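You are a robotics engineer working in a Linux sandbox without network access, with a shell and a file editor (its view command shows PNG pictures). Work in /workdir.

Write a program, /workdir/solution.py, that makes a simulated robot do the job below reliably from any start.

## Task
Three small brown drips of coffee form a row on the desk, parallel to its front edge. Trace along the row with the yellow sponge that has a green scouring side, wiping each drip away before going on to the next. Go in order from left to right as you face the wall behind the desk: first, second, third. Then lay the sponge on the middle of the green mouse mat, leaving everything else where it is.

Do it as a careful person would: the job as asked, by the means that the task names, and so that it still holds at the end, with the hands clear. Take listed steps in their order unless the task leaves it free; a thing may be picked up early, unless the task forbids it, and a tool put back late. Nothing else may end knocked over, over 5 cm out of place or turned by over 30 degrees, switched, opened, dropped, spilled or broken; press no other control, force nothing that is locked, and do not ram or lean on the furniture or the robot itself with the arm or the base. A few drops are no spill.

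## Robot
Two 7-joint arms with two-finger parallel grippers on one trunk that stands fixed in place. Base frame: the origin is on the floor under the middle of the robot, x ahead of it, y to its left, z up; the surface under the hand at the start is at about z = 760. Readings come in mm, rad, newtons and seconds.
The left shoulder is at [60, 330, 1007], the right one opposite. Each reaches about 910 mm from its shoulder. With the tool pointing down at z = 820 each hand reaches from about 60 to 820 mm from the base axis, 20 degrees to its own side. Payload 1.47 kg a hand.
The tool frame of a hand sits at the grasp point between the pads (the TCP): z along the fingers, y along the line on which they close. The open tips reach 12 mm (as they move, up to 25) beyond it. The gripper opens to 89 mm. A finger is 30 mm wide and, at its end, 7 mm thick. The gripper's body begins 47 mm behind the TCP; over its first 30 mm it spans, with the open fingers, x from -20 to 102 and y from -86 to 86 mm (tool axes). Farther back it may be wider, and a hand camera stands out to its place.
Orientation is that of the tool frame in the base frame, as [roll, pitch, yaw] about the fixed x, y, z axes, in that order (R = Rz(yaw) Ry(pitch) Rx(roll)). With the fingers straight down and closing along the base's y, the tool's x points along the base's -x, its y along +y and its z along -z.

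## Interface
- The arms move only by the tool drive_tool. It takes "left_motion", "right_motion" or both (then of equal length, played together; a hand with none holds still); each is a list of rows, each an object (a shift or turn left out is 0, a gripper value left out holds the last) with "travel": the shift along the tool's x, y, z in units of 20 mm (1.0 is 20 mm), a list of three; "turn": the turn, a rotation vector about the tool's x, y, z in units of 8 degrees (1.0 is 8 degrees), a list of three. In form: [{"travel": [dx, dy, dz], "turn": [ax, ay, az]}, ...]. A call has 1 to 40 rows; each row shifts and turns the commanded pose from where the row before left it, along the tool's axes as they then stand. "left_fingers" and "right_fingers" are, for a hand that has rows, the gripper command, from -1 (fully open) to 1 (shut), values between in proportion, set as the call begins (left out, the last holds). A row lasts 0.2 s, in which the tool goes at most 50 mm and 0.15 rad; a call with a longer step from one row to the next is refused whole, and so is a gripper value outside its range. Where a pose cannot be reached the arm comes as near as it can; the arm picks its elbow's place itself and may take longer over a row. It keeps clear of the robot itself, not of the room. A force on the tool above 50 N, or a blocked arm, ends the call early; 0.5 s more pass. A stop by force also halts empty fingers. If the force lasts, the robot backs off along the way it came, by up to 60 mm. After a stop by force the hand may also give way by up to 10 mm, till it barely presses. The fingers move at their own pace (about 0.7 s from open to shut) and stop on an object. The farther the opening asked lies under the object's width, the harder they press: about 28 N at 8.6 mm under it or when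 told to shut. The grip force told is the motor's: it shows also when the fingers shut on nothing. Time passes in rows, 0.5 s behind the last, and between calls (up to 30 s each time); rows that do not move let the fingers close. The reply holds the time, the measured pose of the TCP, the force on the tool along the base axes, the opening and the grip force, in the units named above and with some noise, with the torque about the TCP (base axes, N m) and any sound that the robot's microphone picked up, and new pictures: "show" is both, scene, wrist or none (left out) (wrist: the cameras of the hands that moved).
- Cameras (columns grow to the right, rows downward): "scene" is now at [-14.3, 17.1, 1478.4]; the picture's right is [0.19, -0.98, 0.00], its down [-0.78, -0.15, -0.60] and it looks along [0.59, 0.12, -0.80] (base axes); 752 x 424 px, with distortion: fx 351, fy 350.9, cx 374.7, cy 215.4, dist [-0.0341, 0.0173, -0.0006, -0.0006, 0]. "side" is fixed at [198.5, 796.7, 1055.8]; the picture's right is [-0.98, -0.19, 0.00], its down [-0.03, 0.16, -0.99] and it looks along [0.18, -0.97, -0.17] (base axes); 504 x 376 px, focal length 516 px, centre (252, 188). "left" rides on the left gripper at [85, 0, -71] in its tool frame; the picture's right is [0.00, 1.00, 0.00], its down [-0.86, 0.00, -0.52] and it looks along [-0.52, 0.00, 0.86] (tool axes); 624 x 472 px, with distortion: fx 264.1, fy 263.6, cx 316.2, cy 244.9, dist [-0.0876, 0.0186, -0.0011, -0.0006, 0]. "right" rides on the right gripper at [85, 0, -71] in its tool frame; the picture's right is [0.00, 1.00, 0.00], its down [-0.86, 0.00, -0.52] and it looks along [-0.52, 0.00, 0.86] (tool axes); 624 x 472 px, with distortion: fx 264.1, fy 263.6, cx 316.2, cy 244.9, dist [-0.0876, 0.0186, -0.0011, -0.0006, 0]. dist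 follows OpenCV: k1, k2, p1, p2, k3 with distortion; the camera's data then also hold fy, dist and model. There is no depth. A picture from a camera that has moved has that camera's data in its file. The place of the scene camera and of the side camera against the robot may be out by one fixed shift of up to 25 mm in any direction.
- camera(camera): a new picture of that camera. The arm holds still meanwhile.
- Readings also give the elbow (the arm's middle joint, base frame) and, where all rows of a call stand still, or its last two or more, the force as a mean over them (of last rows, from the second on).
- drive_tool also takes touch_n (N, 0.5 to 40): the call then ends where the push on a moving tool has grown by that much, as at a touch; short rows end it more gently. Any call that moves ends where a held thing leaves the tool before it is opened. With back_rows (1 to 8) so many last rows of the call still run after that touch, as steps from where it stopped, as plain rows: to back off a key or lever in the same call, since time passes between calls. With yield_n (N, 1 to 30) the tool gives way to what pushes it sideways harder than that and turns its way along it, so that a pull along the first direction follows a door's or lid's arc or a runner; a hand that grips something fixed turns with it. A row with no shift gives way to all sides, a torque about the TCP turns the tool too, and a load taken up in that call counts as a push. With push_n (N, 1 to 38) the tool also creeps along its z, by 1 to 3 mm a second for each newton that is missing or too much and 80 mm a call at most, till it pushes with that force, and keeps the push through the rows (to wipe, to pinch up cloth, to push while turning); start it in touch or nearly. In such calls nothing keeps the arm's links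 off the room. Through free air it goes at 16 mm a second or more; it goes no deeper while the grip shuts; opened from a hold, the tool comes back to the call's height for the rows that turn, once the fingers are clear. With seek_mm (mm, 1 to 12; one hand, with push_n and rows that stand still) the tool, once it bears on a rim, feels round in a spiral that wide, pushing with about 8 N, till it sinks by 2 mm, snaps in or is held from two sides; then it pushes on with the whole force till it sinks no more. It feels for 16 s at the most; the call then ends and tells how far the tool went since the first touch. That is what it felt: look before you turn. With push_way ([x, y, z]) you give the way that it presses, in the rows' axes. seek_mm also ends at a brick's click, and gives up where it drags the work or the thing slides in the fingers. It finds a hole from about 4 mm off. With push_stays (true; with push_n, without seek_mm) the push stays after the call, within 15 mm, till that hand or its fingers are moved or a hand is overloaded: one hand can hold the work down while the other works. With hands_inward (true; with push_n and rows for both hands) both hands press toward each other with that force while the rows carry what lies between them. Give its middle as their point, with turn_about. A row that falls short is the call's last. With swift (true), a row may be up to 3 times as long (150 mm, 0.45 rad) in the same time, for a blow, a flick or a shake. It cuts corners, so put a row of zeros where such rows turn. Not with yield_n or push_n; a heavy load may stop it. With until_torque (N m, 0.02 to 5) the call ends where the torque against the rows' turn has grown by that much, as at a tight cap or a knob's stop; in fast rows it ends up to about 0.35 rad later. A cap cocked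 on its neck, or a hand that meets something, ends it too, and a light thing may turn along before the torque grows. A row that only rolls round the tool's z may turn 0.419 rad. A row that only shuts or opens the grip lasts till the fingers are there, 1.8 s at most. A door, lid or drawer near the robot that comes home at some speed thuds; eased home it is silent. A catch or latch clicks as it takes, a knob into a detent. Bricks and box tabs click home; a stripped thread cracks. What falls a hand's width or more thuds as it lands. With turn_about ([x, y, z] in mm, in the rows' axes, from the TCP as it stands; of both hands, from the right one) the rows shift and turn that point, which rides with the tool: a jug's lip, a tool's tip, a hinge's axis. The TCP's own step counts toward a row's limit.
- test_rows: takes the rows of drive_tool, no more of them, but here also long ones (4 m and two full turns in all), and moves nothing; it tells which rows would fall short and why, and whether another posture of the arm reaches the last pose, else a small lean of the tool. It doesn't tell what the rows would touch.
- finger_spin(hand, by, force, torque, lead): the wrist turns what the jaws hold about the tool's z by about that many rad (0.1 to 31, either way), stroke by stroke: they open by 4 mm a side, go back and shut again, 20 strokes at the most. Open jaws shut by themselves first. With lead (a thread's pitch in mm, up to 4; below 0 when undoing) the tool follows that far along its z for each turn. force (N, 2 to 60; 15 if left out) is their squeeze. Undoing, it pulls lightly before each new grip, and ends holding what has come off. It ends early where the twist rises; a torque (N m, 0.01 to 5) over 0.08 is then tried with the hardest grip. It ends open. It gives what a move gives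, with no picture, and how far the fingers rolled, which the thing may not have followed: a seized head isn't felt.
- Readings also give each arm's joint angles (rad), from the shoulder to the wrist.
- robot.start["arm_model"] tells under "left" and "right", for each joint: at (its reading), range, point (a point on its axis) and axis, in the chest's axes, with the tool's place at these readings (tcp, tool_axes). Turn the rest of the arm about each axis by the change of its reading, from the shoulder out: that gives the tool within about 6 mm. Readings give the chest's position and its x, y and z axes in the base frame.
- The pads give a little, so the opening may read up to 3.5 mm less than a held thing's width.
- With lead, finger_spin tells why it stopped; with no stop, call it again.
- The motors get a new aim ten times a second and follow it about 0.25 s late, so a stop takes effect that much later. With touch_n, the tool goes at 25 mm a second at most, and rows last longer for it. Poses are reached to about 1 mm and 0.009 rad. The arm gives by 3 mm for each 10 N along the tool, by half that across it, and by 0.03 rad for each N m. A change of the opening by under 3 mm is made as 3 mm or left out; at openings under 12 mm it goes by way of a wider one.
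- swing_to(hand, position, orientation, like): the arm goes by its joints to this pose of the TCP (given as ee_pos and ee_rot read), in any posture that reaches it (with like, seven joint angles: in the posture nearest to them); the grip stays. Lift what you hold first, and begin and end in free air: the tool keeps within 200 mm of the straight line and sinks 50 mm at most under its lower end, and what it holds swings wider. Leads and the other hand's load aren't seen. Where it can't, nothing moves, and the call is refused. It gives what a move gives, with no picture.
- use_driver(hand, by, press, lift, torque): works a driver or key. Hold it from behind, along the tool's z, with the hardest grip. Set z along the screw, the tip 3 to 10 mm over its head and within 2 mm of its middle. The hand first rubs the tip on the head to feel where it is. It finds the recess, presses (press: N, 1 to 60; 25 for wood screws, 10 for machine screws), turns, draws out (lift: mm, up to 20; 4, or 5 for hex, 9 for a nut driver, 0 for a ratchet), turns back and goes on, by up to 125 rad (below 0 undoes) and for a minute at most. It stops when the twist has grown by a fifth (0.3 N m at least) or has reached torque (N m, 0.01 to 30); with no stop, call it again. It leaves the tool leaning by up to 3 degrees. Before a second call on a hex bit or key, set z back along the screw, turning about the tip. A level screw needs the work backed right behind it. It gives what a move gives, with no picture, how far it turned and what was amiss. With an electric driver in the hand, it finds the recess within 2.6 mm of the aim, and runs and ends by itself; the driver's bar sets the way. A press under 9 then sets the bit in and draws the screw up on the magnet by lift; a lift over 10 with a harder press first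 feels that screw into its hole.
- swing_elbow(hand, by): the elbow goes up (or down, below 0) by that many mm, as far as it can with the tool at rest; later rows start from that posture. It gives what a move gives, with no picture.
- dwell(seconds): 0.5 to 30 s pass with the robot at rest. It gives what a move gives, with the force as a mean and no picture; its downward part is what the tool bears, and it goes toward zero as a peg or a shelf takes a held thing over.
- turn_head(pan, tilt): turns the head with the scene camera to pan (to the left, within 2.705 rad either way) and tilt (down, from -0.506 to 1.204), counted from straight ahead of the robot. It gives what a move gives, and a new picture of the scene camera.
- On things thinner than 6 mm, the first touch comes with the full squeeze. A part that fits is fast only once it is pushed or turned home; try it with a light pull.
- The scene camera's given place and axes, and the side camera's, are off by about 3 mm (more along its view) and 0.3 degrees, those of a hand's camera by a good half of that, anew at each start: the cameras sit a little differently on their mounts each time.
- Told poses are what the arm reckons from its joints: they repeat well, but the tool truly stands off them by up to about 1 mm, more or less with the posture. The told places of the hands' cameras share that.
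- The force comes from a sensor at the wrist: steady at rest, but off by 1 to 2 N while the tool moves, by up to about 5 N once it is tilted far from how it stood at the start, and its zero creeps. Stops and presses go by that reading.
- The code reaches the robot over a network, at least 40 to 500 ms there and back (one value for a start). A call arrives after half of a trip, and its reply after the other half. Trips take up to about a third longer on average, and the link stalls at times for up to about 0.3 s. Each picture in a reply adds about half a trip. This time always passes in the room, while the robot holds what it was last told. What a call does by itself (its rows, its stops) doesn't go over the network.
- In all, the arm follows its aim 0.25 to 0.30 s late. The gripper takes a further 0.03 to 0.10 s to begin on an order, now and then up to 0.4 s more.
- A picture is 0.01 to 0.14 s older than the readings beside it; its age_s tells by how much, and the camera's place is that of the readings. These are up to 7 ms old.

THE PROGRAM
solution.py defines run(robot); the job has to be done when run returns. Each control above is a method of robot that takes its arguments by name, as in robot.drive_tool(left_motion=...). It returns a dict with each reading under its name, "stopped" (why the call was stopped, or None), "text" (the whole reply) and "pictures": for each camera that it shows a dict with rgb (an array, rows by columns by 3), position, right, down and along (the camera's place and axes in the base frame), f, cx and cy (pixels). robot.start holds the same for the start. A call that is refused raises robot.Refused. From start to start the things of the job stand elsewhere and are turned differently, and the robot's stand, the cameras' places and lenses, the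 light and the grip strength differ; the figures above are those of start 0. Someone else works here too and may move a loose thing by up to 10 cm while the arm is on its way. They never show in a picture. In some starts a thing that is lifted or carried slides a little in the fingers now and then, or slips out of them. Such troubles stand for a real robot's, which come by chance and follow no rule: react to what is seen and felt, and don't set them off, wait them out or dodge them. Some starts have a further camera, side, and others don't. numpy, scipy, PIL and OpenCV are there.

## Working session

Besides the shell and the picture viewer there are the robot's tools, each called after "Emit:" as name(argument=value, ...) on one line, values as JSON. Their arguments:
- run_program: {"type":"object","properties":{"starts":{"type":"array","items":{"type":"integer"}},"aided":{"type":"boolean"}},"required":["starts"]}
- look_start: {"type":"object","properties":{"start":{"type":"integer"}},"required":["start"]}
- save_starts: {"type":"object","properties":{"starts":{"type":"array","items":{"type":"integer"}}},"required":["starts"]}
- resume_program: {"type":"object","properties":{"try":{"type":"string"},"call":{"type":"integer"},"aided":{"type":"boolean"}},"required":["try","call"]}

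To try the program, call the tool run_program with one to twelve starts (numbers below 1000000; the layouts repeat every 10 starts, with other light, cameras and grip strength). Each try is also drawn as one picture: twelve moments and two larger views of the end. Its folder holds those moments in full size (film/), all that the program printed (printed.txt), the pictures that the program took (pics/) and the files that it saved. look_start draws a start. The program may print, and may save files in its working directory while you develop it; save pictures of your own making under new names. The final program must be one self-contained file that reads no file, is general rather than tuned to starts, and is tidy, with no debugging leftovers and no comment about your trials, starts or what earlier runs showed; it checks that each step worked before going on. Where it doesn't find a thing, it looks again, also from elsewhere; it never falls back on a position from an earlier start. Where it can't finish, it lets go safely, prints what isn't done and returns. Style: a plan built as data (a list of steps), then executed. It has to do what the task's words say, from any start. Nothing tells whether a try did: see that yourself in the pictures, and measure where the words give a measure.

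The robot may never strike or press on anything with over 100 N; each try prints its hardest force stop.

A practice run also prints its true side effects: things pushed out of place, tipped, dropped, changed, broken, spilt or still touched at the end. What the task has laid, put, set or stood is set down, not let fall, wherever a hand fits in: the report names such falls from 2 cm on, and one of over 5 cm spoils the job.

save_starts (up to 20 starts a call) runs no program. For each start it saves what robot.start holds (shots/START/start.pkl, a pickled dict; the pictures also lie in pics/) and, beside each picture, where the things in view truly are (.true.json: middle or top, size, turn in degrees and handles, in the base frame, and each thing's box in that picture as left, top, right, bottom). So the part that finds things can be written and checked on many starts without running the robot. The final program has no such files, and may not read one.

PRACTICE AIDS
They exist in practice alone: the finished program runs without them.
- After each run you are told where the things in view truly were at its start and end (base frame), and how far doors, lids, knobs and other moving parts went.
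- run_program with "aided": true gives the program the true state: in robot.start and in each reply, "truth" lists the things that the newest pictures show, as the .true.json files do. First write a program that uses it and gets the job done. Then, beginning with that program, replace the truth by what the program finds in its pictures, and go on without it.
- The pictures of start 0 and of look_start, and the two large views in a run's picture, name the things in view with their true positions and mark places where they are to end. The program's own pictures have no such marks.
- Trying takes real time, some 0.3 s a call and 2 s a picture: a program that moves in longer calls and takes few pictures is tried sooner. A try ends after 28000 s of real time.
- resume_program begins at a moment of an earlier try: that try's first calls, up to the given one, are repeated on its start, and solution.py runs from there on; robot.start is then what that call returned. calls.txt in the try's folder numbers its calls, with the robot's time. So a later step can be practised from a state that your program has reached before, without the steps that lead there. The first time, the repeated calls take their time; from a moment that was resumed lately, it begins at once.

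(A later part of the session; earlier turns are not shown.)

Emit:
run_program(starts=[7,8,9])

```text
start 7: the program ran to its end; ended at 96 s after 33 calls; force stops 0; side effects: none; picture: runs/008_start7/film.png
truly, at the start (base frame, mm): sponge middle [407.0, -192.0, 776.0]; green mouse mat top [745.0, -60.0, 762.0], turned -90.0 degrees; cream spotted bow hair clip middle [563.0, 258.0, 772.0], turned -2.0 degrees; cream spotted bow hair clip jaw middle [560.0, 253.0, 767.0], turned to -0.0 degrees (shut 0.0, open 24.0); silver bow hair clip middle [571.0, 233.0, 767.0], turned -33.0 degrees; silver bow hair clip jaw middle [568.0, 234.0, 761.0], turned to -0.0 degrees (shut 0.0, open 24.0); pink bear hair clip middle [591.0, 282.0, 768.0], turned -89.0 degrees; long pale pink hair clip middle [612.0, 262.0, 766.0], turned 1.0 degrees; long pale pink hair clip jaw middle [611.0, 262.0, 761.0], turned to -0.0 degrees (shut 0.0, open 24.0); black flat hair clip jaw middle [634.0, 306.0, 776.0], turned to -0.0 degrees (shut 0.0, open 26.0); blue star hair clip middle [627.0, 289.0, 767.0], turned -99.0 degrees; pink flat hair clip jaw middle [632.0, 231.0, 772.0], turned to -0.0 degrees (shut 0.0, open 26.0); pink flat hair clip middle [625.0, 232.0, 766.0], turned 171.0 degrees; lilac flower hair clip middle [641.0, 261.0, 773.0], turned 12.0 degrees; blue star hair clip jaw middle [626.0, 289.0, 761.0], turned to -0.0 degrees (shut 0.0, open 24.0); black flat hair clip middle [640.0, 302.0, 771.0], turned -38.0 degrees
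truly, at the end (base frame, mm): sponge middle [753.0, -57.0, 778.0]; green mouse mat top [745.0, -60.0, 762.0], turned -90.0 degrees; pen pot middle [600.0, -590.0, 809.0], turned -90.0 degrees; blue butterfly claw hair clip jaw middle [586.0, 572.0, 781.0], turned to -0.0 degrees (shut 0.0, open 52.0); spray bottle trigger middle [582.0, -845.0, 985.0], turned to -0.0 degrees (shut 0.0, open 20.0); blue butterfly claw hair clip middle [586.0, 572.0, 767.0], turned -115.0 degrees; spray bottle middle [570.0, -810.0, 895.0], turned 110.0 degrees; black claw hair clip jaw middle [598.0, 494.0, 774.0], turned to -0.0 degrees (shut 0.0, open 52.0); blue bow hair clip middle [574.0, 423.0, 767.0], turned -32.0 degrees; black claw hair clip middle [596.0, 494.0, 765.0], turned -70.0 degrees; blue bow hair clip jaw middle [575.0, 425.0, 761.0], turned to -0.0 degrees (shut 0.0, open 24.0)
truly, parts that move: cream spotted bow hair clip jaw turns from 0 (shut) to 24 (open) degrees: -0 at the start, -0 to -0 on the way, -0 at the end; silver bow hair clip jaw turns from 0 (shut) to 24 (open) degrees: -0 at the start, -0 to -0 on the way, -0 at the end; long pale pink hair clip jaw turns from 0 (shut) to 24 (open) degrees: -0 at the start, -0 to -0 on the way, -0 at the end; black flat hair clip jaw turns from 0 (shut) to 26 (open) degrees: -0 at the start, -0 to -0 on the way, -0 at the end; pink flat hair clip jaw turns from 0 (shut) to 26 (open) degrees: -0 at the start, -0 to -0 on the way, -0 at the end; blue star hair clip jaw turns from 0 (shut) to 24 (open) degrees: -0 at the start, -0 to -0 on the way, -0 at the end; blue butterfly claw hair clip jaw turns from 0 (shut) to 52 (open) degrees: -0 at the start, -0 to -0 on the way, -0 at the end; black claw hair clip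 jaw turns from 0 (shut) to 52 (open) degrees: -0 at the start, -0 to -0 on the way, -0 at the end
 inspect_drip specks 0 clean 0.98
Done: wipe the second drip away
  [66.7] drive r n=22 {'show': 'wrist', 'push_n': 5.0} p=[381.5, -67.5, 792.1] r=[3.128, 0.003, -3.135] F=[-0.1, 3.5, 4.8] w=45.9 g=8.3 j4,7=2.457,-2.529 
      overhang [-1.9 -0. ]
  [69.7] drive r n=10 {'show': 'wrist', 'push_n': 5.0} p=[380.8, 29.9, 791.5] r=[-3.133, -0.005, -3.136] F=[0.0, -3.5, 5.9] w=45.9 g=8.2 j4,7=2.182,-2.36 
      overhang [-2.2 -0. ]
      inspect_drip specks 0 clean 0.97
Done: wipe the third drip away
  [71.3] drive r n=3 {} p=[379.1, 31.3, 817.3] r=[3.141, 0.003, -3.135] F=[0.4, 0.1, 0.2] w=45.6 g=6.3 j4,7=2.183,-2.342 
  [74.9] drive r n=14 {'show': 'wrist'} p=[692.7, -54.1, 818.3] r=[-3.139, 0.003, 3.105] F=[0.4, -0.1, 0.2] w=45.6 g=6.2 j4,7=1.035,-2.766 
      find_mat front [674.  -52.7] yaw -2.7 253x146 inset 54
  [76.8] drive r n=4 {} p=[747.1, -58.1, 824.1] r=[3.094, 0.092, 3.098] F=[0.3, -0.2, -0.4] w=45.6 g=6.3 j4,7=0.723,-2.78 
  [79.3] drive r n=10 {'touch_n': 2.0} p=[747.2, -58.0, 799.8] r=[3.103, 0.094, 3.089] F=[0.6, 0.3, 1.1] w=45.6 g=6.8 j4,7=0.74,-2.766 stopped in row 8 (right hand): the force on the tool changed by as much as was asked; the commanded pose now lies on the row's line, as far along as the tool got
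  [81.1] drive r n=5 {'push_n': 3.0} p=[747.3, -58.0, 798.0] r=[3.103, 0.094, 3.089] F=[0.8, 0.1, 2.3] w=45.9 g=7.6 j4,7=0.744,-2.766 
  [82.9] drive r n=4 {'right_fingers': -0.44} p=[747.2, -58.0, 797.1] r=[3.103, 0.094, 3.089] F=[0.1, 0.0, 0.0] w=63.9 g=0.2 j4,7=0.745,-2.766 
  [84.8] drive r n=4 {'right_fingers': -1.0} p=[747.1, -58.0, 797.1] r=[3.103, 0.094, 3.089] F=[0.1, -0.1, 0.2] w=88.7 g=0.2 j4,7=0.745,-2.766 
  [86.4] drive r n=3 {} p=[747.9, -58.1, 837.4] r=[3.096, 0.101, 3.089] F=[0.3, 0.0, -0.1] w=88.7 g=0.0 j4,7=0.726,-2.765 
  [88.2] drive r n=5 {} p=[747.7, -58.3, 931.5] r=[3.068, 0.164, 3.084] F=[0.4, 0.0, 0.7] w=88.7 g=0.1 j4,7=0.742,-2.758 
  [89.9] drive r n=4 {'show': 'wrist'} p=[683.7, -56.7, 1030.1] r=[3.107, 0.078, 3.14] F=[0.4, -0.1, -0.1] w=88.7 g=0.1 j4,7=0.724,-2.761 
      find_mat front [675.1 -53.6] yaw -2.4 248x187 inset 73
  [91.3] drive r n=2 {'show': 'wrist'} p=[683.7, -56.7, 1030.2] r=[3.105, 0.078, 3.14] F=[0.3, 0.1, 0.2] w=88.7 g=0.1 j4,7=0.723,-2.761 
      find_sponge [751.4 -59.5] yaw -1.7 93x66
Done: lay the sponge on the middle of the mouse mat
  [95.8] drive r n=17 {} p=[300.5, -560.8, 1058.6] r=[3.138, -0.005, 2.079] F=[0.4, 0.0, 0.4] w=88.7 g=0.0 j4,7=2.225,-2.489 
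Done: move the hands clear

start 8: the program ran to its end; ended at 89 s after 33 calls; force stops 0; side effects: none; picture: runs/008_start8/film.png
truly, at the start (base frame, mm): sponge middle [390.0, -91.0, 776.0]; green mouse mat top [695.0, -10.0, 762.0], turned -90.0 degrees; cotton bud tub lid middle [658.0, -200.0, 845.0], turned -155.0 degrees; blue gift box lid middle [560.0, -278.0, 804.0], turned -82.0 degrees; cream spotted bow hair clip middle [513.0, 308.0, 772.0], turned -2.0 degrees; brown gift box middle [560.0, -278.0, 785.0], turned -82.0 degrees; cotton bud tub middle [658.0, -200.0, 804.0], turned -155.0 degrees; cream spotted bow hair clip jaw middle [510.0, 303.0, 767.0], turned to -0.0 degrees (shut 0.0, open 24.0); silver bow hair clip middle [521.0, 283.0, 767.0], turned -33.0 degrees; silver bow hair clip jaw middle [518.0, 284.0, 761.0], turned to -0.0 degrees (shut 0.0, open 24.0); pink bear hair clip middle [541.0, 332.0, 768.0], turned -89.0 degrees; long pale pink hair clip middle [562.0, 312.0, 766.0], turned 1.0 degrees; pink flat hair clip jaw middle [582.0, 281.0, 772.0], turned to -0.0 degrees (shut 0.0, open 26.0); long pale pink hair clip jaw middle [561.0, 312.0, 761.0], turned to -0.0 degrees (shut 0.0, open 24.0); black flat hair clip jaw middle [584.0, 356.0, 776.0], turned to -0.0 degrees (shut 0.0, open 26.0); lilac flower hair clip middle [591.0, 311.0, 773.0], turned 12.0 degrees
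truly, at the end (base frame, mm): sponge middle [701.0, -8.0, 778.0]; green mouse mat top [695.0, -10.0, 762.0], turned -90.0 degrees; spray bottle middle [520.0, -760.0, 895.0], turned 110.0 degrees; pen pot middle [550.0, -540.0, 809.0], turned -90.0 degrees; blue butterfly claw hair clip jaw middle [536.0, 622.0, 781.0], turned to -0.0 degrees (shut 0.0, open 52.0); blue bow hair clip middle [524.0, 473.0, 767.0], turned -32.0 degrees; black claw hair clip jaw middle [548.0, 544.0, 774.0], turned to -0.0 degrees (shut 0.0, open 52.0); blue butterfly claw hair clip middle [536.0, 622.0, 767.0], turned -115.0 degrees; black claw hair clip middle [546.0, 544.0, 765.0], turned -70.0 degrees; yellow bow hair clip middle [583.0, 442.0, 764.0], turned -24.0 degrees; beige bow hair clip middle [620.0, 564.0, 768.0], turned -104.0 degrees; desk fan vanes middle [717.0, -670.0, 1025.0], turned to 0.0 degrees (shut 0.0, open 180.0); clear shell hair clip middle [621.0, 606.0, 767.0], turned -98.0 degrees; cream spotted bow hair clip middle [513.0, 308.0, 772.0], turned -2.0 degrees; pink bear hair clip middle [541.0, 332.0, 768.0], turned -89.0 degrees; cream spotted bow hair clip jaw middle [510.0, 303.0, 767.0], turned to -0.0 degrees (shut 0.0, open 24.0)
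truly, parts that move: cream spotted bow hair clip jaw turns from 0 (shut) to 24 (open) degrees: -0 at the start, -0 to -0 on the way, -0 at the end; silver bow hair clip jaw turns from 0 (shut) to 24 (open) degrees: -0 at the start, -0 to -0 on the way, -0 at the end; pink flat hair clip jaw turns from 0 (shut) to 26 (open) degrees: -0 at the start, -0 to -0 on the way, -0 at the end; long pale pink hair clip jaw turns from 0 (shut) to 24 (open) degrees: -0 at the start, -0 to -0 on the way, -0 at the end; black flat hair clip jaw turns from 0 (shut) to 26 (open) degrees: -0 at the start, -0 to -0 on the way, -0 at the end; blue flat hair clip jaw turns from 0 (shut) to 26 (open) degrees: -0 at the start, -0 to -0 on the way, -0 at the end; blue butterfly claw hair clip jaw turns from 0 (shut) to 52 (open) degrees: -0 at the start, -0 to -0 on the way, -0 at the end; black claw hair clip jaw turns from 0 (shut) to 52 (open) degrees: -0 at the start, -0 to -0 on the way, -0 at the end
   inspect_drip specks 0 clean 1.00
Done: wipe the second drip away
  [61.6] drive l n=22 {'show': 'wrist', 'push_n': 5.0} p=[331.8, -12.8, 793.1] r=[3.131, 0.003, -3.135] F=[0.3, 3.6, 5.2] w=46.7 g=7.6 j4,7=2.358,-2.248 
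      overhang [-1.4 -0. ]
  [64.4] drive l n=10 {'show': 'wrist', 'push_n': 5.0} p=[332.8, 84.7, 793.1] r=[-3.129, -0.002, 3.138] F=[0.7, -3.0, 4.8] w=46.5 g=7.4 j4,7=2.625,-2.436 
      overhang [-1.2  0. ]
      inspect_drip specks 0 clean 0.99
Done: wipe the third drip away
  [65.8] drive l n=3 {} p=[332.0, 87.3, 815.7] r=[3.131, -0.002, 3.138] F=[0.1, -0.2, -0.3] w=46.0 g=6.6 j4,7=2.608,-2.393 
  [69.5] drive l n=15 {'show': 'wrist'} p=[645.3, -1.7, 819.0] r=[-3.138, 0.003, 3.1] F=[0.2, 0.0, -0.2] w=46.0 g=6.2 j4,7=1.196,-2.733 
      find_mat front [628.   -4.3] yaw -2.9 248x152 inset 58
  [71.1] drive l n=4 {} p=[701.8, -7.0, 821.6] r=[-3.119, 0.042, 3.093] F=[0.3, -0.2, -0.4] w=46.0 g=6.0 j4,7=0.733,-2.749 
  [73.3] drive l n=9 {'touch_n': 2.0} p=[702.2, -7.4, 801.1] r=[-3.128, 0.038, 3.092] F=[0.6, -0.7, 1.1] w=46.0 g=6.6 j4,7=0.719,-2.744 stopped in row 8 (left hand): the force on the tool changed by as much as was asked; the commanded pose now lies on the row's line, as far along as the tool got
  [74.9] drive l n=5 {'push_n': 3.0} p=[701.3, -7.4, 799.6] r=[-3.129, 0.039, 3.093] F=[0.7, -0.1, 1.7] w=46.5 g=7.0 j4,7=0.735,-2.744 
  [76.6] drive l n=4 {'left_fingers': -0.44} p=[701.8, -7.2, 798.6] r=[-3.129, 0.039, 3.093] F=[0.1, -0.1, 0.0] w=64.4 g=0.1 j4,7=0.733,-2.744 
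  [78.3] drive l n=4 {'left_fingers': -1.0} p=[701.9, -7.2, 798.5] r=[-3.127, 0.03, 3.093] F=[0.1, 0.1, -0.2] w=88.8 g=0.0 j4,7=0.693,-2.744 
  [79.6] drive l n=3 {} p=[701.3, -7.4, 836.9] r=[-3.119, 0.054, 3.093] F=[0.1, -0.2, 0.0] w=88.8 g=0.0 j4,7=0.768,-2.744 
  [81.3] drive l n=5 {} p=[701.3, -7.5, 931.8] r=[-3.087, 0.114, 3.096] F=[0.2, -0.6, 0.0] w=88.8 g=0.1 j4,7=0.75,-2.737 
  [82.9] drive l n=4 {'show': 'wrist'} p=[636.2, -8.3, 1029.9] r=[-3.124, 0.035, -3.138] F=[0.2, 0.0, -0.4] w=88.8 g=0.0 j4,7=0.717,-2.63 
      find_mat front [629.8  -4.4] yaw -2.7 246x187 inset 73
  [84.1] drive l n=2 {'show': 'wrist'} p=[636.2, -8.2, 1029.8] r=[-3.124, 0.035, -3.138] F=[-0.2, -0.3, 0.1] w=88.8 g=0.1 j4,7=0.717,-2.63 
      find_sponge [705. -11.] yaw -3.4 95x64
Done: lay the sponge on the middle of the mouse mat
  [88.7] drive l n=18 {} p=[301.6, 562.0, 1056.1] r=[-3.133, 0.0, -2.082] F=[0.2, 0.0, -0.1] w=88.8 g=0.0 j4,7=2.234,-2.475 
Done: move the hands clear

start 9: the program ran to its end; ended at 83 s after 32 calls; force stops 0; side effects: none; picture: runs/008_start9/film.png
truly, at the start (base frame, mm): sponge middle [236.0, -51.0, 776.0]; green mouse mat top [695.0, -60.0, 762.0], turned -90.0 degrees; cream spotted bow hair clip middle [513.0, 258.0, 772.0], turned -2.0 degrees; cream spotted bow hair clip jaw middle [510.0, 253.0, 767.0], turned to -0.0 degrees (shut 0.0, open 24.0); silver bow hair clip middle [521.0, 233.0, 767.0], turned -33.0 degrees; silver bow hair clip jaw middle [518.0, 234.0, 761.0], turned to -0.0 degrees (shut 0.0, open 24.0); pink bear hair clip middle [541.0, 282.0, 768.0], turned -89.0 degrees; long pale pink hair clip middle [562.0, 262.0, 766.0], turned 1.0 degrees; long pale pink hair clip jaw middle [561.0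, 262.0, 761.0], turned to -0.0 degrees (shut 0.0, open 24.0); black flat hair clip jaw middle [584.0, 306.0, 776.0], turned to -0.0 degrees (shut 0.0, open 26.0); pink flat hair clip jaw middle [582.0, 231.0, 772.0], turned to -0.0 degrees (shut 0.0, open 26.0); pink flat hair clip middle [575.0, 232.0, 766.0], turned 171.0 degrees; blue star hair clip middle [577.0, 289.0, 767.0], turned -99.0 degrees; lilac flower hair clip middle [591.0, 261.0, 773.0], turned 12.0 degrees; blue flat hair clip middle [573.0, 221.0, 761.0], turned -167.0 degrees; blue flat hair clip jaw middle [581.0, 223.0, 765.0], turned to -0.0 degrees (shut 0.0, open 26.0)
truly, at the end (base frame, mm): sponge middle [704.0, -55.0, 778.0]; green mouse mat top [695.0, -60.0, 762.0], turned -90.0 degrees; pen pot middle [550.0, -590.0, 809.0], turned -90.0 degrees; blue butterfly claw hair clip jaw middle [536.0, 572.0, 781.0], turned to -0.0 degrees (shut 0.0, open 52.0); blue butterfly claw hair clip middle [536.0, 572.0, 767.0], turned -115.0 degrees; black claw hair clip jaw middle [548.0, 494.0, 774.0], turned to -0.0 degrees (shut 0.0, open 52.0); spray bottle middle [520.0, -810.0, 895.0], turned 110.0 degrees; black claw hair clip middle [546.0, 494.0, 765.0], turned -70.0 degrees; blue bow hair clip middle [524.0, 423.0, 767.0], turned -32.0 degrees; blue gift box lid middle [560.0, -328.0, 804.0], turned -82.0 degrees; clear shell hair clip middle [621.0, 556.0, 767.0], turned -98.0 degrees; beige bow hair clip middle [620.0, 514.0, 768.0], turned -104.0 degrees; yellow bow hair clip jaw middle [583.0, 391.0, 770.0], turned to -0.0 degrees (shut 0.0, open 24.0); yellow bow hair clip middle [583.0, 392.0, 764.0], turned -24.0 degrees; desk fan vanes middle [717.0, -720.0, 1025.0], turned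 to 0.0 degrees (shut 0.0, open 180.0); brown gift box middle [560.0, -328.0, 785.0], turned -82.0 degrees
truly, parts that move: cream spotted bow hair clip jaw turns from 0 (shut) to 24 (open) degrees: -0 at the start, -0 to -0 on the way, -0 at the end; silver bow hair clip jaw turns from 0 (shut) to 24 (open) degrees: -0 at the start, -0 to -0 on the way, -0 at the end; long pale pink hair clip jaw turns from 0 (shut) to 24 (open) degrees: -0 at the start, -0 to -0 on the way, -0 at the end; black flat hair clip jaw turns from 0 (shut) to 26 (open) degrees: -0 at the start, -0 to -0 on the way, -0 at the end; pink flat hair clip jaw turns from 0 (shut) to 26 (open) degrees: -0 at the start, -0 to -0 on the way, -0 at the end; blue flat hair clip jaw turns from 0 (shut) to 26 (open) degrees: -0 at the start, -0 to -0 on the way, -0 at the end; blue butterfly claw hair clip jaw turns from 0 (shut) to 52 (open) degrees: -0 at the start, -0 to -0 on the way, -0 at the end; black claw hair clip jaw turns from 0 (shut) to 52 (open) degrees: -0 at the start, -0 to -0 on the way, -0 at the end
drip specks 0 clean 1.00
Done: wipe the second drip away
  [56.6] drive r n=22 {'show': 'wrist', 'push_n': 5.0} p=[330.2, -64.4, 791.6] r=[3.131, 0.005, -3.138] F=[0.0, 3.2, 5.2] w=45.6 g=7.7 j4,7=2.587,-2.382 
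      overhang [-2. -0.]
  [59.4] drive r n=10 {'show': 'wrist', 'push_n': 5.0} p=[328.7, 32.7, 791.3] r=[-3.13, -0.004, -3.138] F=[0.1, -3.8, 5.4] w=46.0 g=7.6 j4,7=2.3,-2.213 
      overhang [-1.8 -0. ]
      inspect_drip specks 0 clean 0.98
Done: wipe the third drip away
  [60.7] drive r n=3 {} p=[327.7, 33.6, 816.8] r=[3.136, 0.005, -3.138] F=[0.1, 0.1, -0.4] w=45.2 g=6.6 j4,7=2.307,-2.213 
  [64.3] drive r n=15 {'show': 'wrist'} p=[642.5, -53.1, 818.7] r=[-3.136, -0.003, 3.098] F=[0.1, -0.4, -0.5] w=45.2 g=6.9 j4,7=1.379,-2.712 
      find_mat front [624.1 -50.9] yaw -3.1 249x144 inset 55
  [65.8] drive r n=4 {} p=[701.4, -55.1, 819.8] r=[3.136, -0.002, 3.089] F=[-0.1, 0.0, -0.3] w=45.2 g=6.8 j4,7=0.946,-2.73 
  [68.0] drive r n=9 {'touch_n': 2.0} p=[702.1, -54.8, 798.9] r=[-3.138, -0.002, 3.091] F=[-0.1, -0.2, 0.8] w=45.6 g=6.9 j4,7=0.949,-2.724 stopped in row 8 (right hand): the force on the tool changed by as much as was asked; the commanded pose now lies on the row's line, as far along as the tool got
  [69.6] drive r n=5 {'push_n': 3.0} p=[701.6, -54.7, 797.9] r=[-3.138, 0.0, 3.089] F=[0.2, -0.1, 2.1] w=45.6 g=8.1 j4,7=0.96,-2.724 
  [71.3] drive r n=4 {'right_fingers': -0.44} p=[701.4, -54.9, 796.5] r=[-3.138, 0.0, 3.089] F=[0.0, -0.2, -0.4] w=64.0 g=1.0 j4,7=0.96,-2.724 
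  [73.1] drive r n=4 {'right_fingers': -1.0} p=[701.4, -54.9, 796.4] r=[-3.138, 0.0, 3.089] F=[-0.1, -0.2, -0.3] w=88.9 g=0.1 j4,7=0.96,-2.724 
  [74.3] drive r n=3 {} p=[701.2, -54.9, 837.1] r=[-3.138, 0.0, 3.089] F=[0.1, -0.4, 0.0] w=88.9 g=0.0 j4,7=0.923,-2.719 
  [75.9] drive r n=5 {} p=[700.8, -55.8, 932.2] r=[3.124, 0.021, 3.091] F=[-0.1, -0.3, -0.2] w=88.9 g=0.0 j4,7=0.771,-2.714 
  [77.4] drive r n=4 {'show': 'wrist'} p=[633.8, -54.7, 1030.0] r=[-3.141, 0.0, 3.138] F=[-0.2, 0.0, 0.0] w=88.9 g=0.0 j4,7=0.979,-2.709 
      find_mat front [625.3 -52. ] yaw -2.4 247x188 inset 72
  [78.5] drive r n=2 {'show': 'wrist'} p=[633.9, -54.8, 1029.8] r=[-3.141, -0.002, -3.137] F=[0.1, 0.0, -0.2] w=88.9 g=0.0 j4,7=0.977,-2.716 
      find_sponge [702.4 -55.5] yaw -3.5 93x65
Done: lay the sponge on the middle of the mouse mat
  [82.8] drive r n=17 {} p=[298.4, -560.3, 1059.7] r=[3.138, 0.002, 2.079] F=[0.1, -0.3, -0.2] w=88.9 g=0.1 j4,7=2.236,-2.519 
Done: move the hands clear
```

View /workdir/runs/008_start8/film.png

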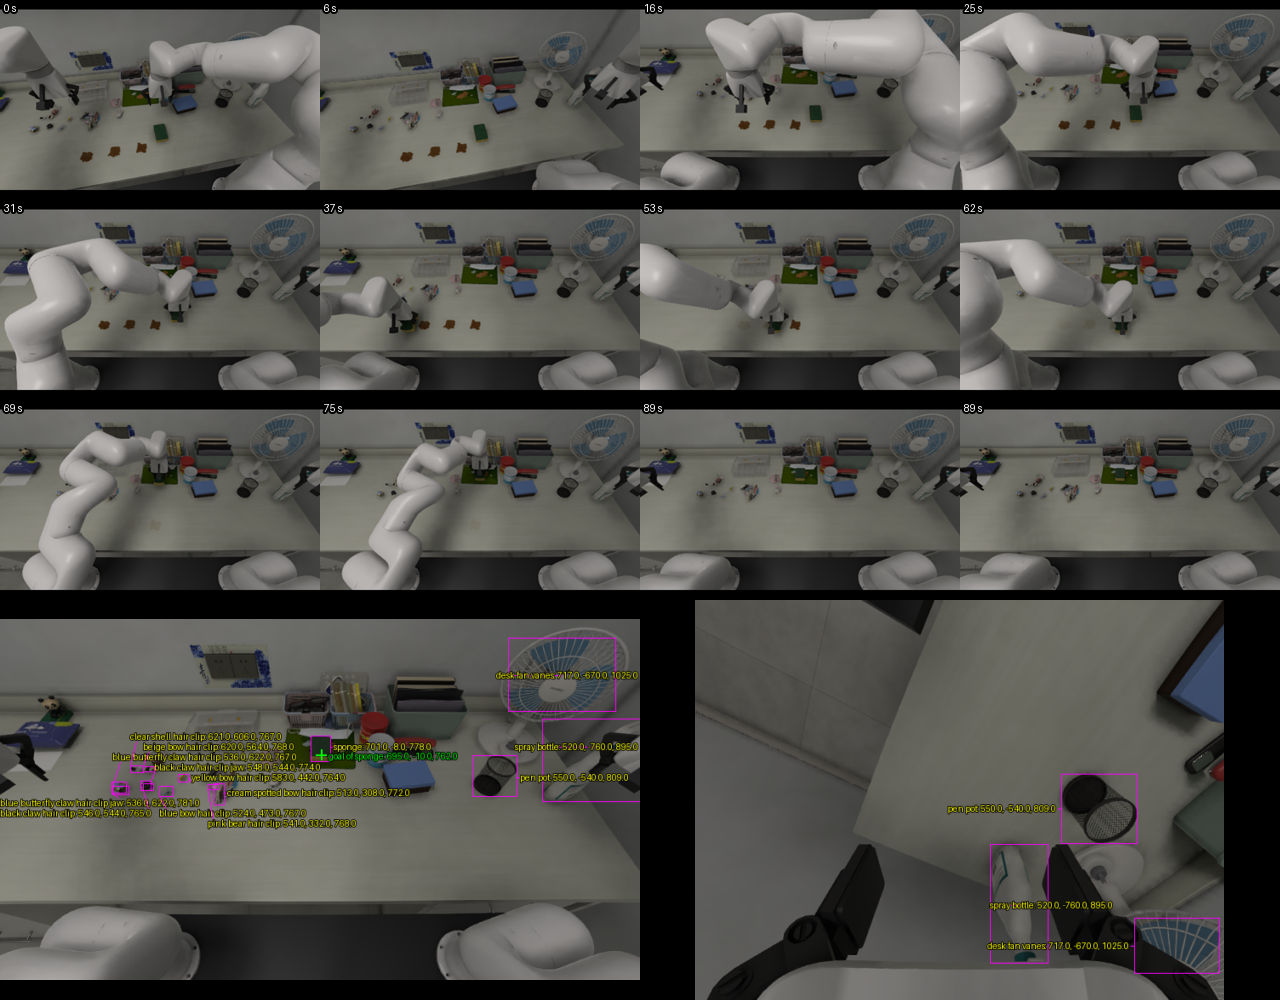

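```bash
cd /workdir/runs; head -48 008_start8/printed.txt | cut -c1-200; echo; head -36 008_start7/printed.txt | cut -c1-200; ls 008_start8/pics | grep png | tr '\n' ' '
```

```text
  [3.4] drive r n=14 {} p=[299.3, -560.3, 1060.3] r=[3.138, 0.002, 2.079] F=[0.1, 0.1, -0.1] w=88.8 g=0.0 j4,7=2.236,-2.573 
  [6.3] drive l n=11 {} p=[299.5, 560.0, 1060.2] r=[3.138, -0.003, -2.075] F=[0.0, 0.1, -0.1] w=88.8 g=0.1 j4,7=2.208,-2.339 
  [7.6] turn_ r n=0 {'pan': 0.0, 'tilt': 0.95} p=[300.0, -559.9, 1060.1] r=[3.138, 0.002, 2.079] F=[-0.1, 0.0, 0.0] w=88.8 g=0.1 j4,7=2.236,-2.573 
      find_sponge [399.6 -91.5] yaw 1.9 91x61
      find_row [([335.8, 310.9], 55), ([340.6, 166.7], 52), ([337.5, 22.6], 50)]
      find_mat front [647.2   3. ] yaw -2.4 251x167 inset 70
Done: find the sponge, the drips and the mouse mat
  [12.2] drive r n=18 {'show': 'wrist'} p=[663.9, -1.3, 1027.2] r=[3.086, 0.096, 3.14] F=[-0.1, -0.3, 0.2] w=88.8 g=0.0 j4,7=0.752,-2.63 
      find_mat front [630.1  -0.7] yaw -2.5 244x187 inset 75
Done: measure the mouse mat
  [15.6] drive r n=12 {'show': 'wrist'} p=[300.3, 167.9, 1031.0] r=[-3.138, 0.0, 3.138] F=[0.0, 0.1, 0.0] w=88.8 g=0.1 j4,7=1.527,-1.963 
      find_row [([328.4, 299.3], 55), ([332.7, 160.3], 53), ([328.8, 20.8], 51)]
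Done: measure the drips
  [20.4] drive r n=20 {} p=[300.3, -560.5, 1058.4] r=[-3.14, -0.002, 2.077] F=[0.0, 0.1, 0.1] w=88.8 g=0.0 j4,7=2.215,-2.353 
  [24.6] drive l n=18 {'show': 'wrist'} p=[400.5, -92.0, 931.9] r=[3.138, 0.002, -3.108] F=[0.3, 0.1, 0.0] w=88.8 g=0.1 j4,7=1.801,-2.225 
      find_sponge [391.6 -95.5] yaw 1.7 92x63
  [26.3] drive l n=4 {'show': 'wrist'} p=[392.0, -95.3, 837.8] r=[-3.138, 0.0, -3.108] F=[0.0, 0.5, 0.0] w=88.8 g=0.0 j4,7=1.93,-2.232 
      find_sponge [390.1 -95. ] yaw 1.7 93x63
  [29.1] drive l n=6 {'show': 'wrist', 'touch_n': 4.0} p=[390.6, -94.3, 792.2] r=[-3.138, 0.0, -3.108] F=[0.1, 0.0, -0.3] w=88.8 g=0.0 j4,7=1.962,-2.234 
      find_sponge [389. -95.] yaw 1.4 94x62
  [31.1] drive l n=4 {'left_fingers': 0.01} p=[390.4, -95.7, 794.9] r=[3.142, 0.005, -3.115] F=[-0.1, 0.5, 4.1] w=46.7 g=7.8 j4,7=1.957,-2.231 
Done: take the sponge
  [32.2] drive l n=2 {} p=[390.7, -94.9, 816.5] r=[-3.141, -0.004, -3.115] F=[-0.2, 0.5, 0.1] w=46.0 g=6.1 j4,7=1.944,-2.236 
  [37.1] drive l n=21 {} p=[327.4, 366.4, 819.2] r=[3.14, 0.001, -3.138] F=[0.4, 0.0, -0.3] w=46.0 g=5.9 j4,7=2.913,-2.974 
  [39.3] drive l n=9 {'touch_n': 2.0} p=[328.0, 366.8, 799.0] r=[3.138, 0.001, -3.138] F=[0.0, 0.2, 0.8] w=46.0 g=6.6 j4,7=2.925,-2.953 stopped in row 7 (left hand): the force on the tool changed by a
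  [41.0] drive l n=5 {'push_n': 5.0} p=[328.3, 366.9, 795.9] r=[3.138, 0.001, -3.138] F=[-0.1, -0.1, 3.3] w=46.5 g=7.3 j4,7=2.929,-2.955 
  [42.0] drive l n=2 {'show': 'wrist', 'push_n': 5.0} p=[328.4, 366.9, 795.6] r=[-3.136, 0.003, -3.136] F=[-0.5, 0.1, 4.1] w=46.5 g=7.5 j4,7=2.927,-2.969 
      overhang [-1.3 -0. ]
  [45.0] drive l n=11 {'show': 'wrist', 'push_n': 5.0} p=[329.7, 260.4, 793.9] r=[3.135, -0.004, 3.138] F=[-0.1, 3.4, 5.0] w=46.7 g=7.5 j4,7=2.906,-2.688 
      overhang [-1.5  0. ]
  [48.0] drive l n=10 {'show': 'wrist', 'push_n': 5.0} p=[330.4, 364.9, 793.0] r=[-3.133, -0.002, -3.14] F=[-0.1, -2.9, 5.1] w=46.5 g=7.7 j4,7=2.922,-2.978 
      overhang [-1.7 -0. ]
      inspect_drip specks 0 clean 1.00
Done: wipe the first drip away
  [53.5] drive l n=23 {'show': 'wrist', 'push_n': 5.0} p=[333.7, 125.0, 793.6] r=[3.136, 0.0, -3.138] F=[0.3, 3.7, 5.0] w=46.7 g=7.8 j4,7=2.702,-2.456 
      overhang [-1.4 -0. ]
  [56.3] drive l n=10 {'show': 'wrist', 'push_n': 5.0} p=[334.5, 228.0, 793.6] r=[-3.134, 0.003, -3.142] F=[0.1, -2.8, 4.7] w=46.5 g=7.8 j4,7=2.873,-2.646 
      overhang [-1.4  0. ]
      inspect_drip specks 0 clean 1.00
Done: wipe the second drip away
  [61.6] drive l n=22 {'show': 'wrist', 'push_n': 5.0} p=[331.8, -12.8, 793.1] r=[3.131, 0.003, -3.135] F=[0.3, 3.6, 5.2] w=46.7 g=7.6 j4,7=2.358,-2.248 
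      overhang [-1.4 -0. ]
  [64.4] drive l n=10 {'show': 'wrist', 'push_n': 5.0} p=[332.8, 84.7, 793.1] r=[-3.129, -0.002, 3.138] F=[0.7, -3.0, 4.8] w=46.5 g=7.4 j4,7=2.625,-2.436 
      overhang [-1.2  0. ]
      inspect_drip specks 0 clean 0.99
Done: wipe the third drip away
  [65.8] drive l n=3 {} p=[332.0, 87.3, 815.7] r=[3.131, -0.002, 3.138] F=[0.1, -0.2, -0.3] w=46.0 g=6.6 j4,7=2.608,-2.393 
  [69.5] drive l n=15 {'show': 'wrist'} p=[645.3, -1.7, 819.0] r=[-3.138, 0.003, 3.1] F=[0.2, 0.0, -0.2] w=46.0 g=6.2 j4,7=1.196,-2.733 

  [3.3] drive r n=13 {} p=[299.1, -560.4, 1060.4] r=[3.138, 0.002, 2.081] F=[0.3, 0.1, 0.2] w=88.7 g=0.1 j4,7=2.201,-2.236 
  [6.3] drive l n=11 {} p=[299.8, 560.3, 1060.2] r=[-3.14, 0.003, -2.079] F=[0.1, -0.2, -0.2] w=88.7 g=0.1 j4,7=2.197,-2.222 
  [7.7] turn_ r n=0 {'pan': 0.0, 'tilt': 0.95} p=[299.2, -559.9, 1060.2] r=[3.14, 0.002, 2.073] F=[0.2, 0.2, 0.2] w=88.7 g=0.0 j4,7=2.201,-2.229 
      find_sponge [ 413.2 -191.2] yaw 22.2 90x60
      find_row [([386.7, 259.4], 54), ([390.4, 116.9], 49), ([386.4, -26.3], 47)]
      find_mat front [693.4 -48.4] yaw -2.9 247x166 inset 67
Done: find the sponge, the drips and the mouse mat
  [12.3] drive r n=18 {'show': 'wrist'} p=[706.8, -50.4, 1029.4] r=[3.077, 0.159, -3.138] F=[0.6, 0.3, 0.6] w=88.7 g=0.1 j4,7=0.716,-2.899 
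      find_mat front [675.4 -53.9] yaw -2.4 248x189 inset 77
Done: measure the mouse mat
  [15.7] drive r n=12 {'show': 'wrist'} p=[321.2, 117.2, 1031.1] r=[3.138, 0.004, 3.138] F=[0.6, -0.2, 0.0] w=88.7 g=0.1 j4,7=1.702,-2.176 
      find_row [([375.0, 247.9], 56), ([380.1, 108.0], 53), ([377.0, -34.2], 52)]
Done: measure the drips
  [22.0] drive r n=27 {'show': 'wrist'} p=[412.3, -190.9, 931.2] r=[-3.138, 0.004, 0.386] F=[0.3, 0.0, 0.1] w=88.7 g=0.1 j4,7=2.409,0.222 
      find_sponge [ 409.1 -190.4] yaw 22.3 92x64
  [23.8] drive r n=4 {'show': 'wrist'} p=[409.5, -190.6, 837.2] r=[3.142, 0.0, 0.387] F=[0.6, -0.1, -0.2] w=88.7 g=0.0 j4,7=2.555,0.112 
      find_sponge [ 409.2 -191.2] yaw 22.2 96x64
  [26.8] drive r n=6 {'show': 'wrist', 'touch_n': 4.0} p=[409.6, -191.2, 792.1] r=[3.142, 0.0, 0.387] F=[0.3, 0.3, 0.1] w=88.7 g=0.2 j4,7=2.587,-0.07 
      find_sponge [ 409.3 -191. ] yaw 22.2 97x65
  [29.0] drive r n=4 {'right_fingers': 0.01} p=[410.1, -190.5, 794.0] r=[-3.14, -0.005, 0.386] F=[-0.1, -0.5, 4.6] w=45.9 g=8.5 j4,7=2.587,-0.061 
Done: take the sponge
  [30.4] drive r n=3 {} p=[409.7, -191.4, 817.1] r=[3.138, 0.005, 0.386] F=[0.3, 0.1, 0.0] w=45.6 g=6.9 j4,7=2.567,0.047 
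  [39.2] drive r n=40 {} p=[415.9, 233.5, 820.7] r=[3.14, 0.0, -3.128] F=[0.4, -0.1, 0.0] w=45.6 g=6.9 j4,7=1.229,-2.307 
  [41.0] drive r n=5 {} p=[372.8, 317.6, 821.4] r=[3.114, 0.016, -3.128] F=[0.2, 0.1, 0.3] w=45.6 g=6.3 j4,7=0.761,-2.133 
  [43.4] drive r n=9 {'touch_n': 2.0} p=[373.1, 317.5, 797.7] r=[3.122, 0.007, -3.127] F=[0.5, 0.1, 1.0] w=45.6 g=6.7 j4,7=0.74,-2.131 stopped in row 8 (right hand): the force on the tool changed by a
  [45.2] drive r n=5 {'push_n': 5.0} p=[373.2, 318.2, 795.0] r=[3.121, 0.009, -3.127] F=[0.4, -0.6, 3.4] w=45.9 g=7.3 j4,7=0.733,-2.131 
  [46.4] drive r n=2 {'show': 'wrist', 'push_n': 5.0} p=[374.3, 317.7, 794.4] r=[3.126, 0.009, -3.135] F=[-0.4, 0.2, 3.9] w=45.9 g=7.8 j4,7=0.714,-2.122 
      overhang [-2. -0.]
  [49.8] drive r n=12 {'show': 'wrist', 'push_n': 5.0} p=[379.4, 209.8, 792.8] r=[3.129, 0.0, -3.131] F=[0.3, 2.9, 4.6] w=45.9 g=7.1 j4,7=1.518,-2.274 
      overhang [-1.9 -0. ]
  [52.8] drive r n=10 {'show': 'wrist', 'push_n': 5.0} p=[379.4, 312.9, 791.4] r=[3.133, 0.014, -3.138] F=[0.9, -3.7, 5.6] w=45.9 g=8.2 j4,7=0.744,-2.108 
      overhang [-1.9 -0. ]
      inspect_drip specks 0 clean 1.00
Done: wipe the first drip away
  [58.4] drive r n=23 {'show': 'wrist', 'push_n': 5.0} p=[380.6, 74.7, 792.1] r=[3.133, -0.002, -3.135] F=[0.2, 3.8, 5.4] w=45.9 g=8.1 j4,7=2.056,-2.372 
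      overhang [-1.9 -0. ]
000_left.png 000_right.png 000_scene.png 000_side.png 004_scene.png 005_right.png 006_right.png 009_left.png 011_left.png 012_left.png 020_left.png 021_left.png 023_left.png 024_left.png 026_left.png 027_left.png 029_left.png 031_left.png 042_left.png 043_left.png 
```

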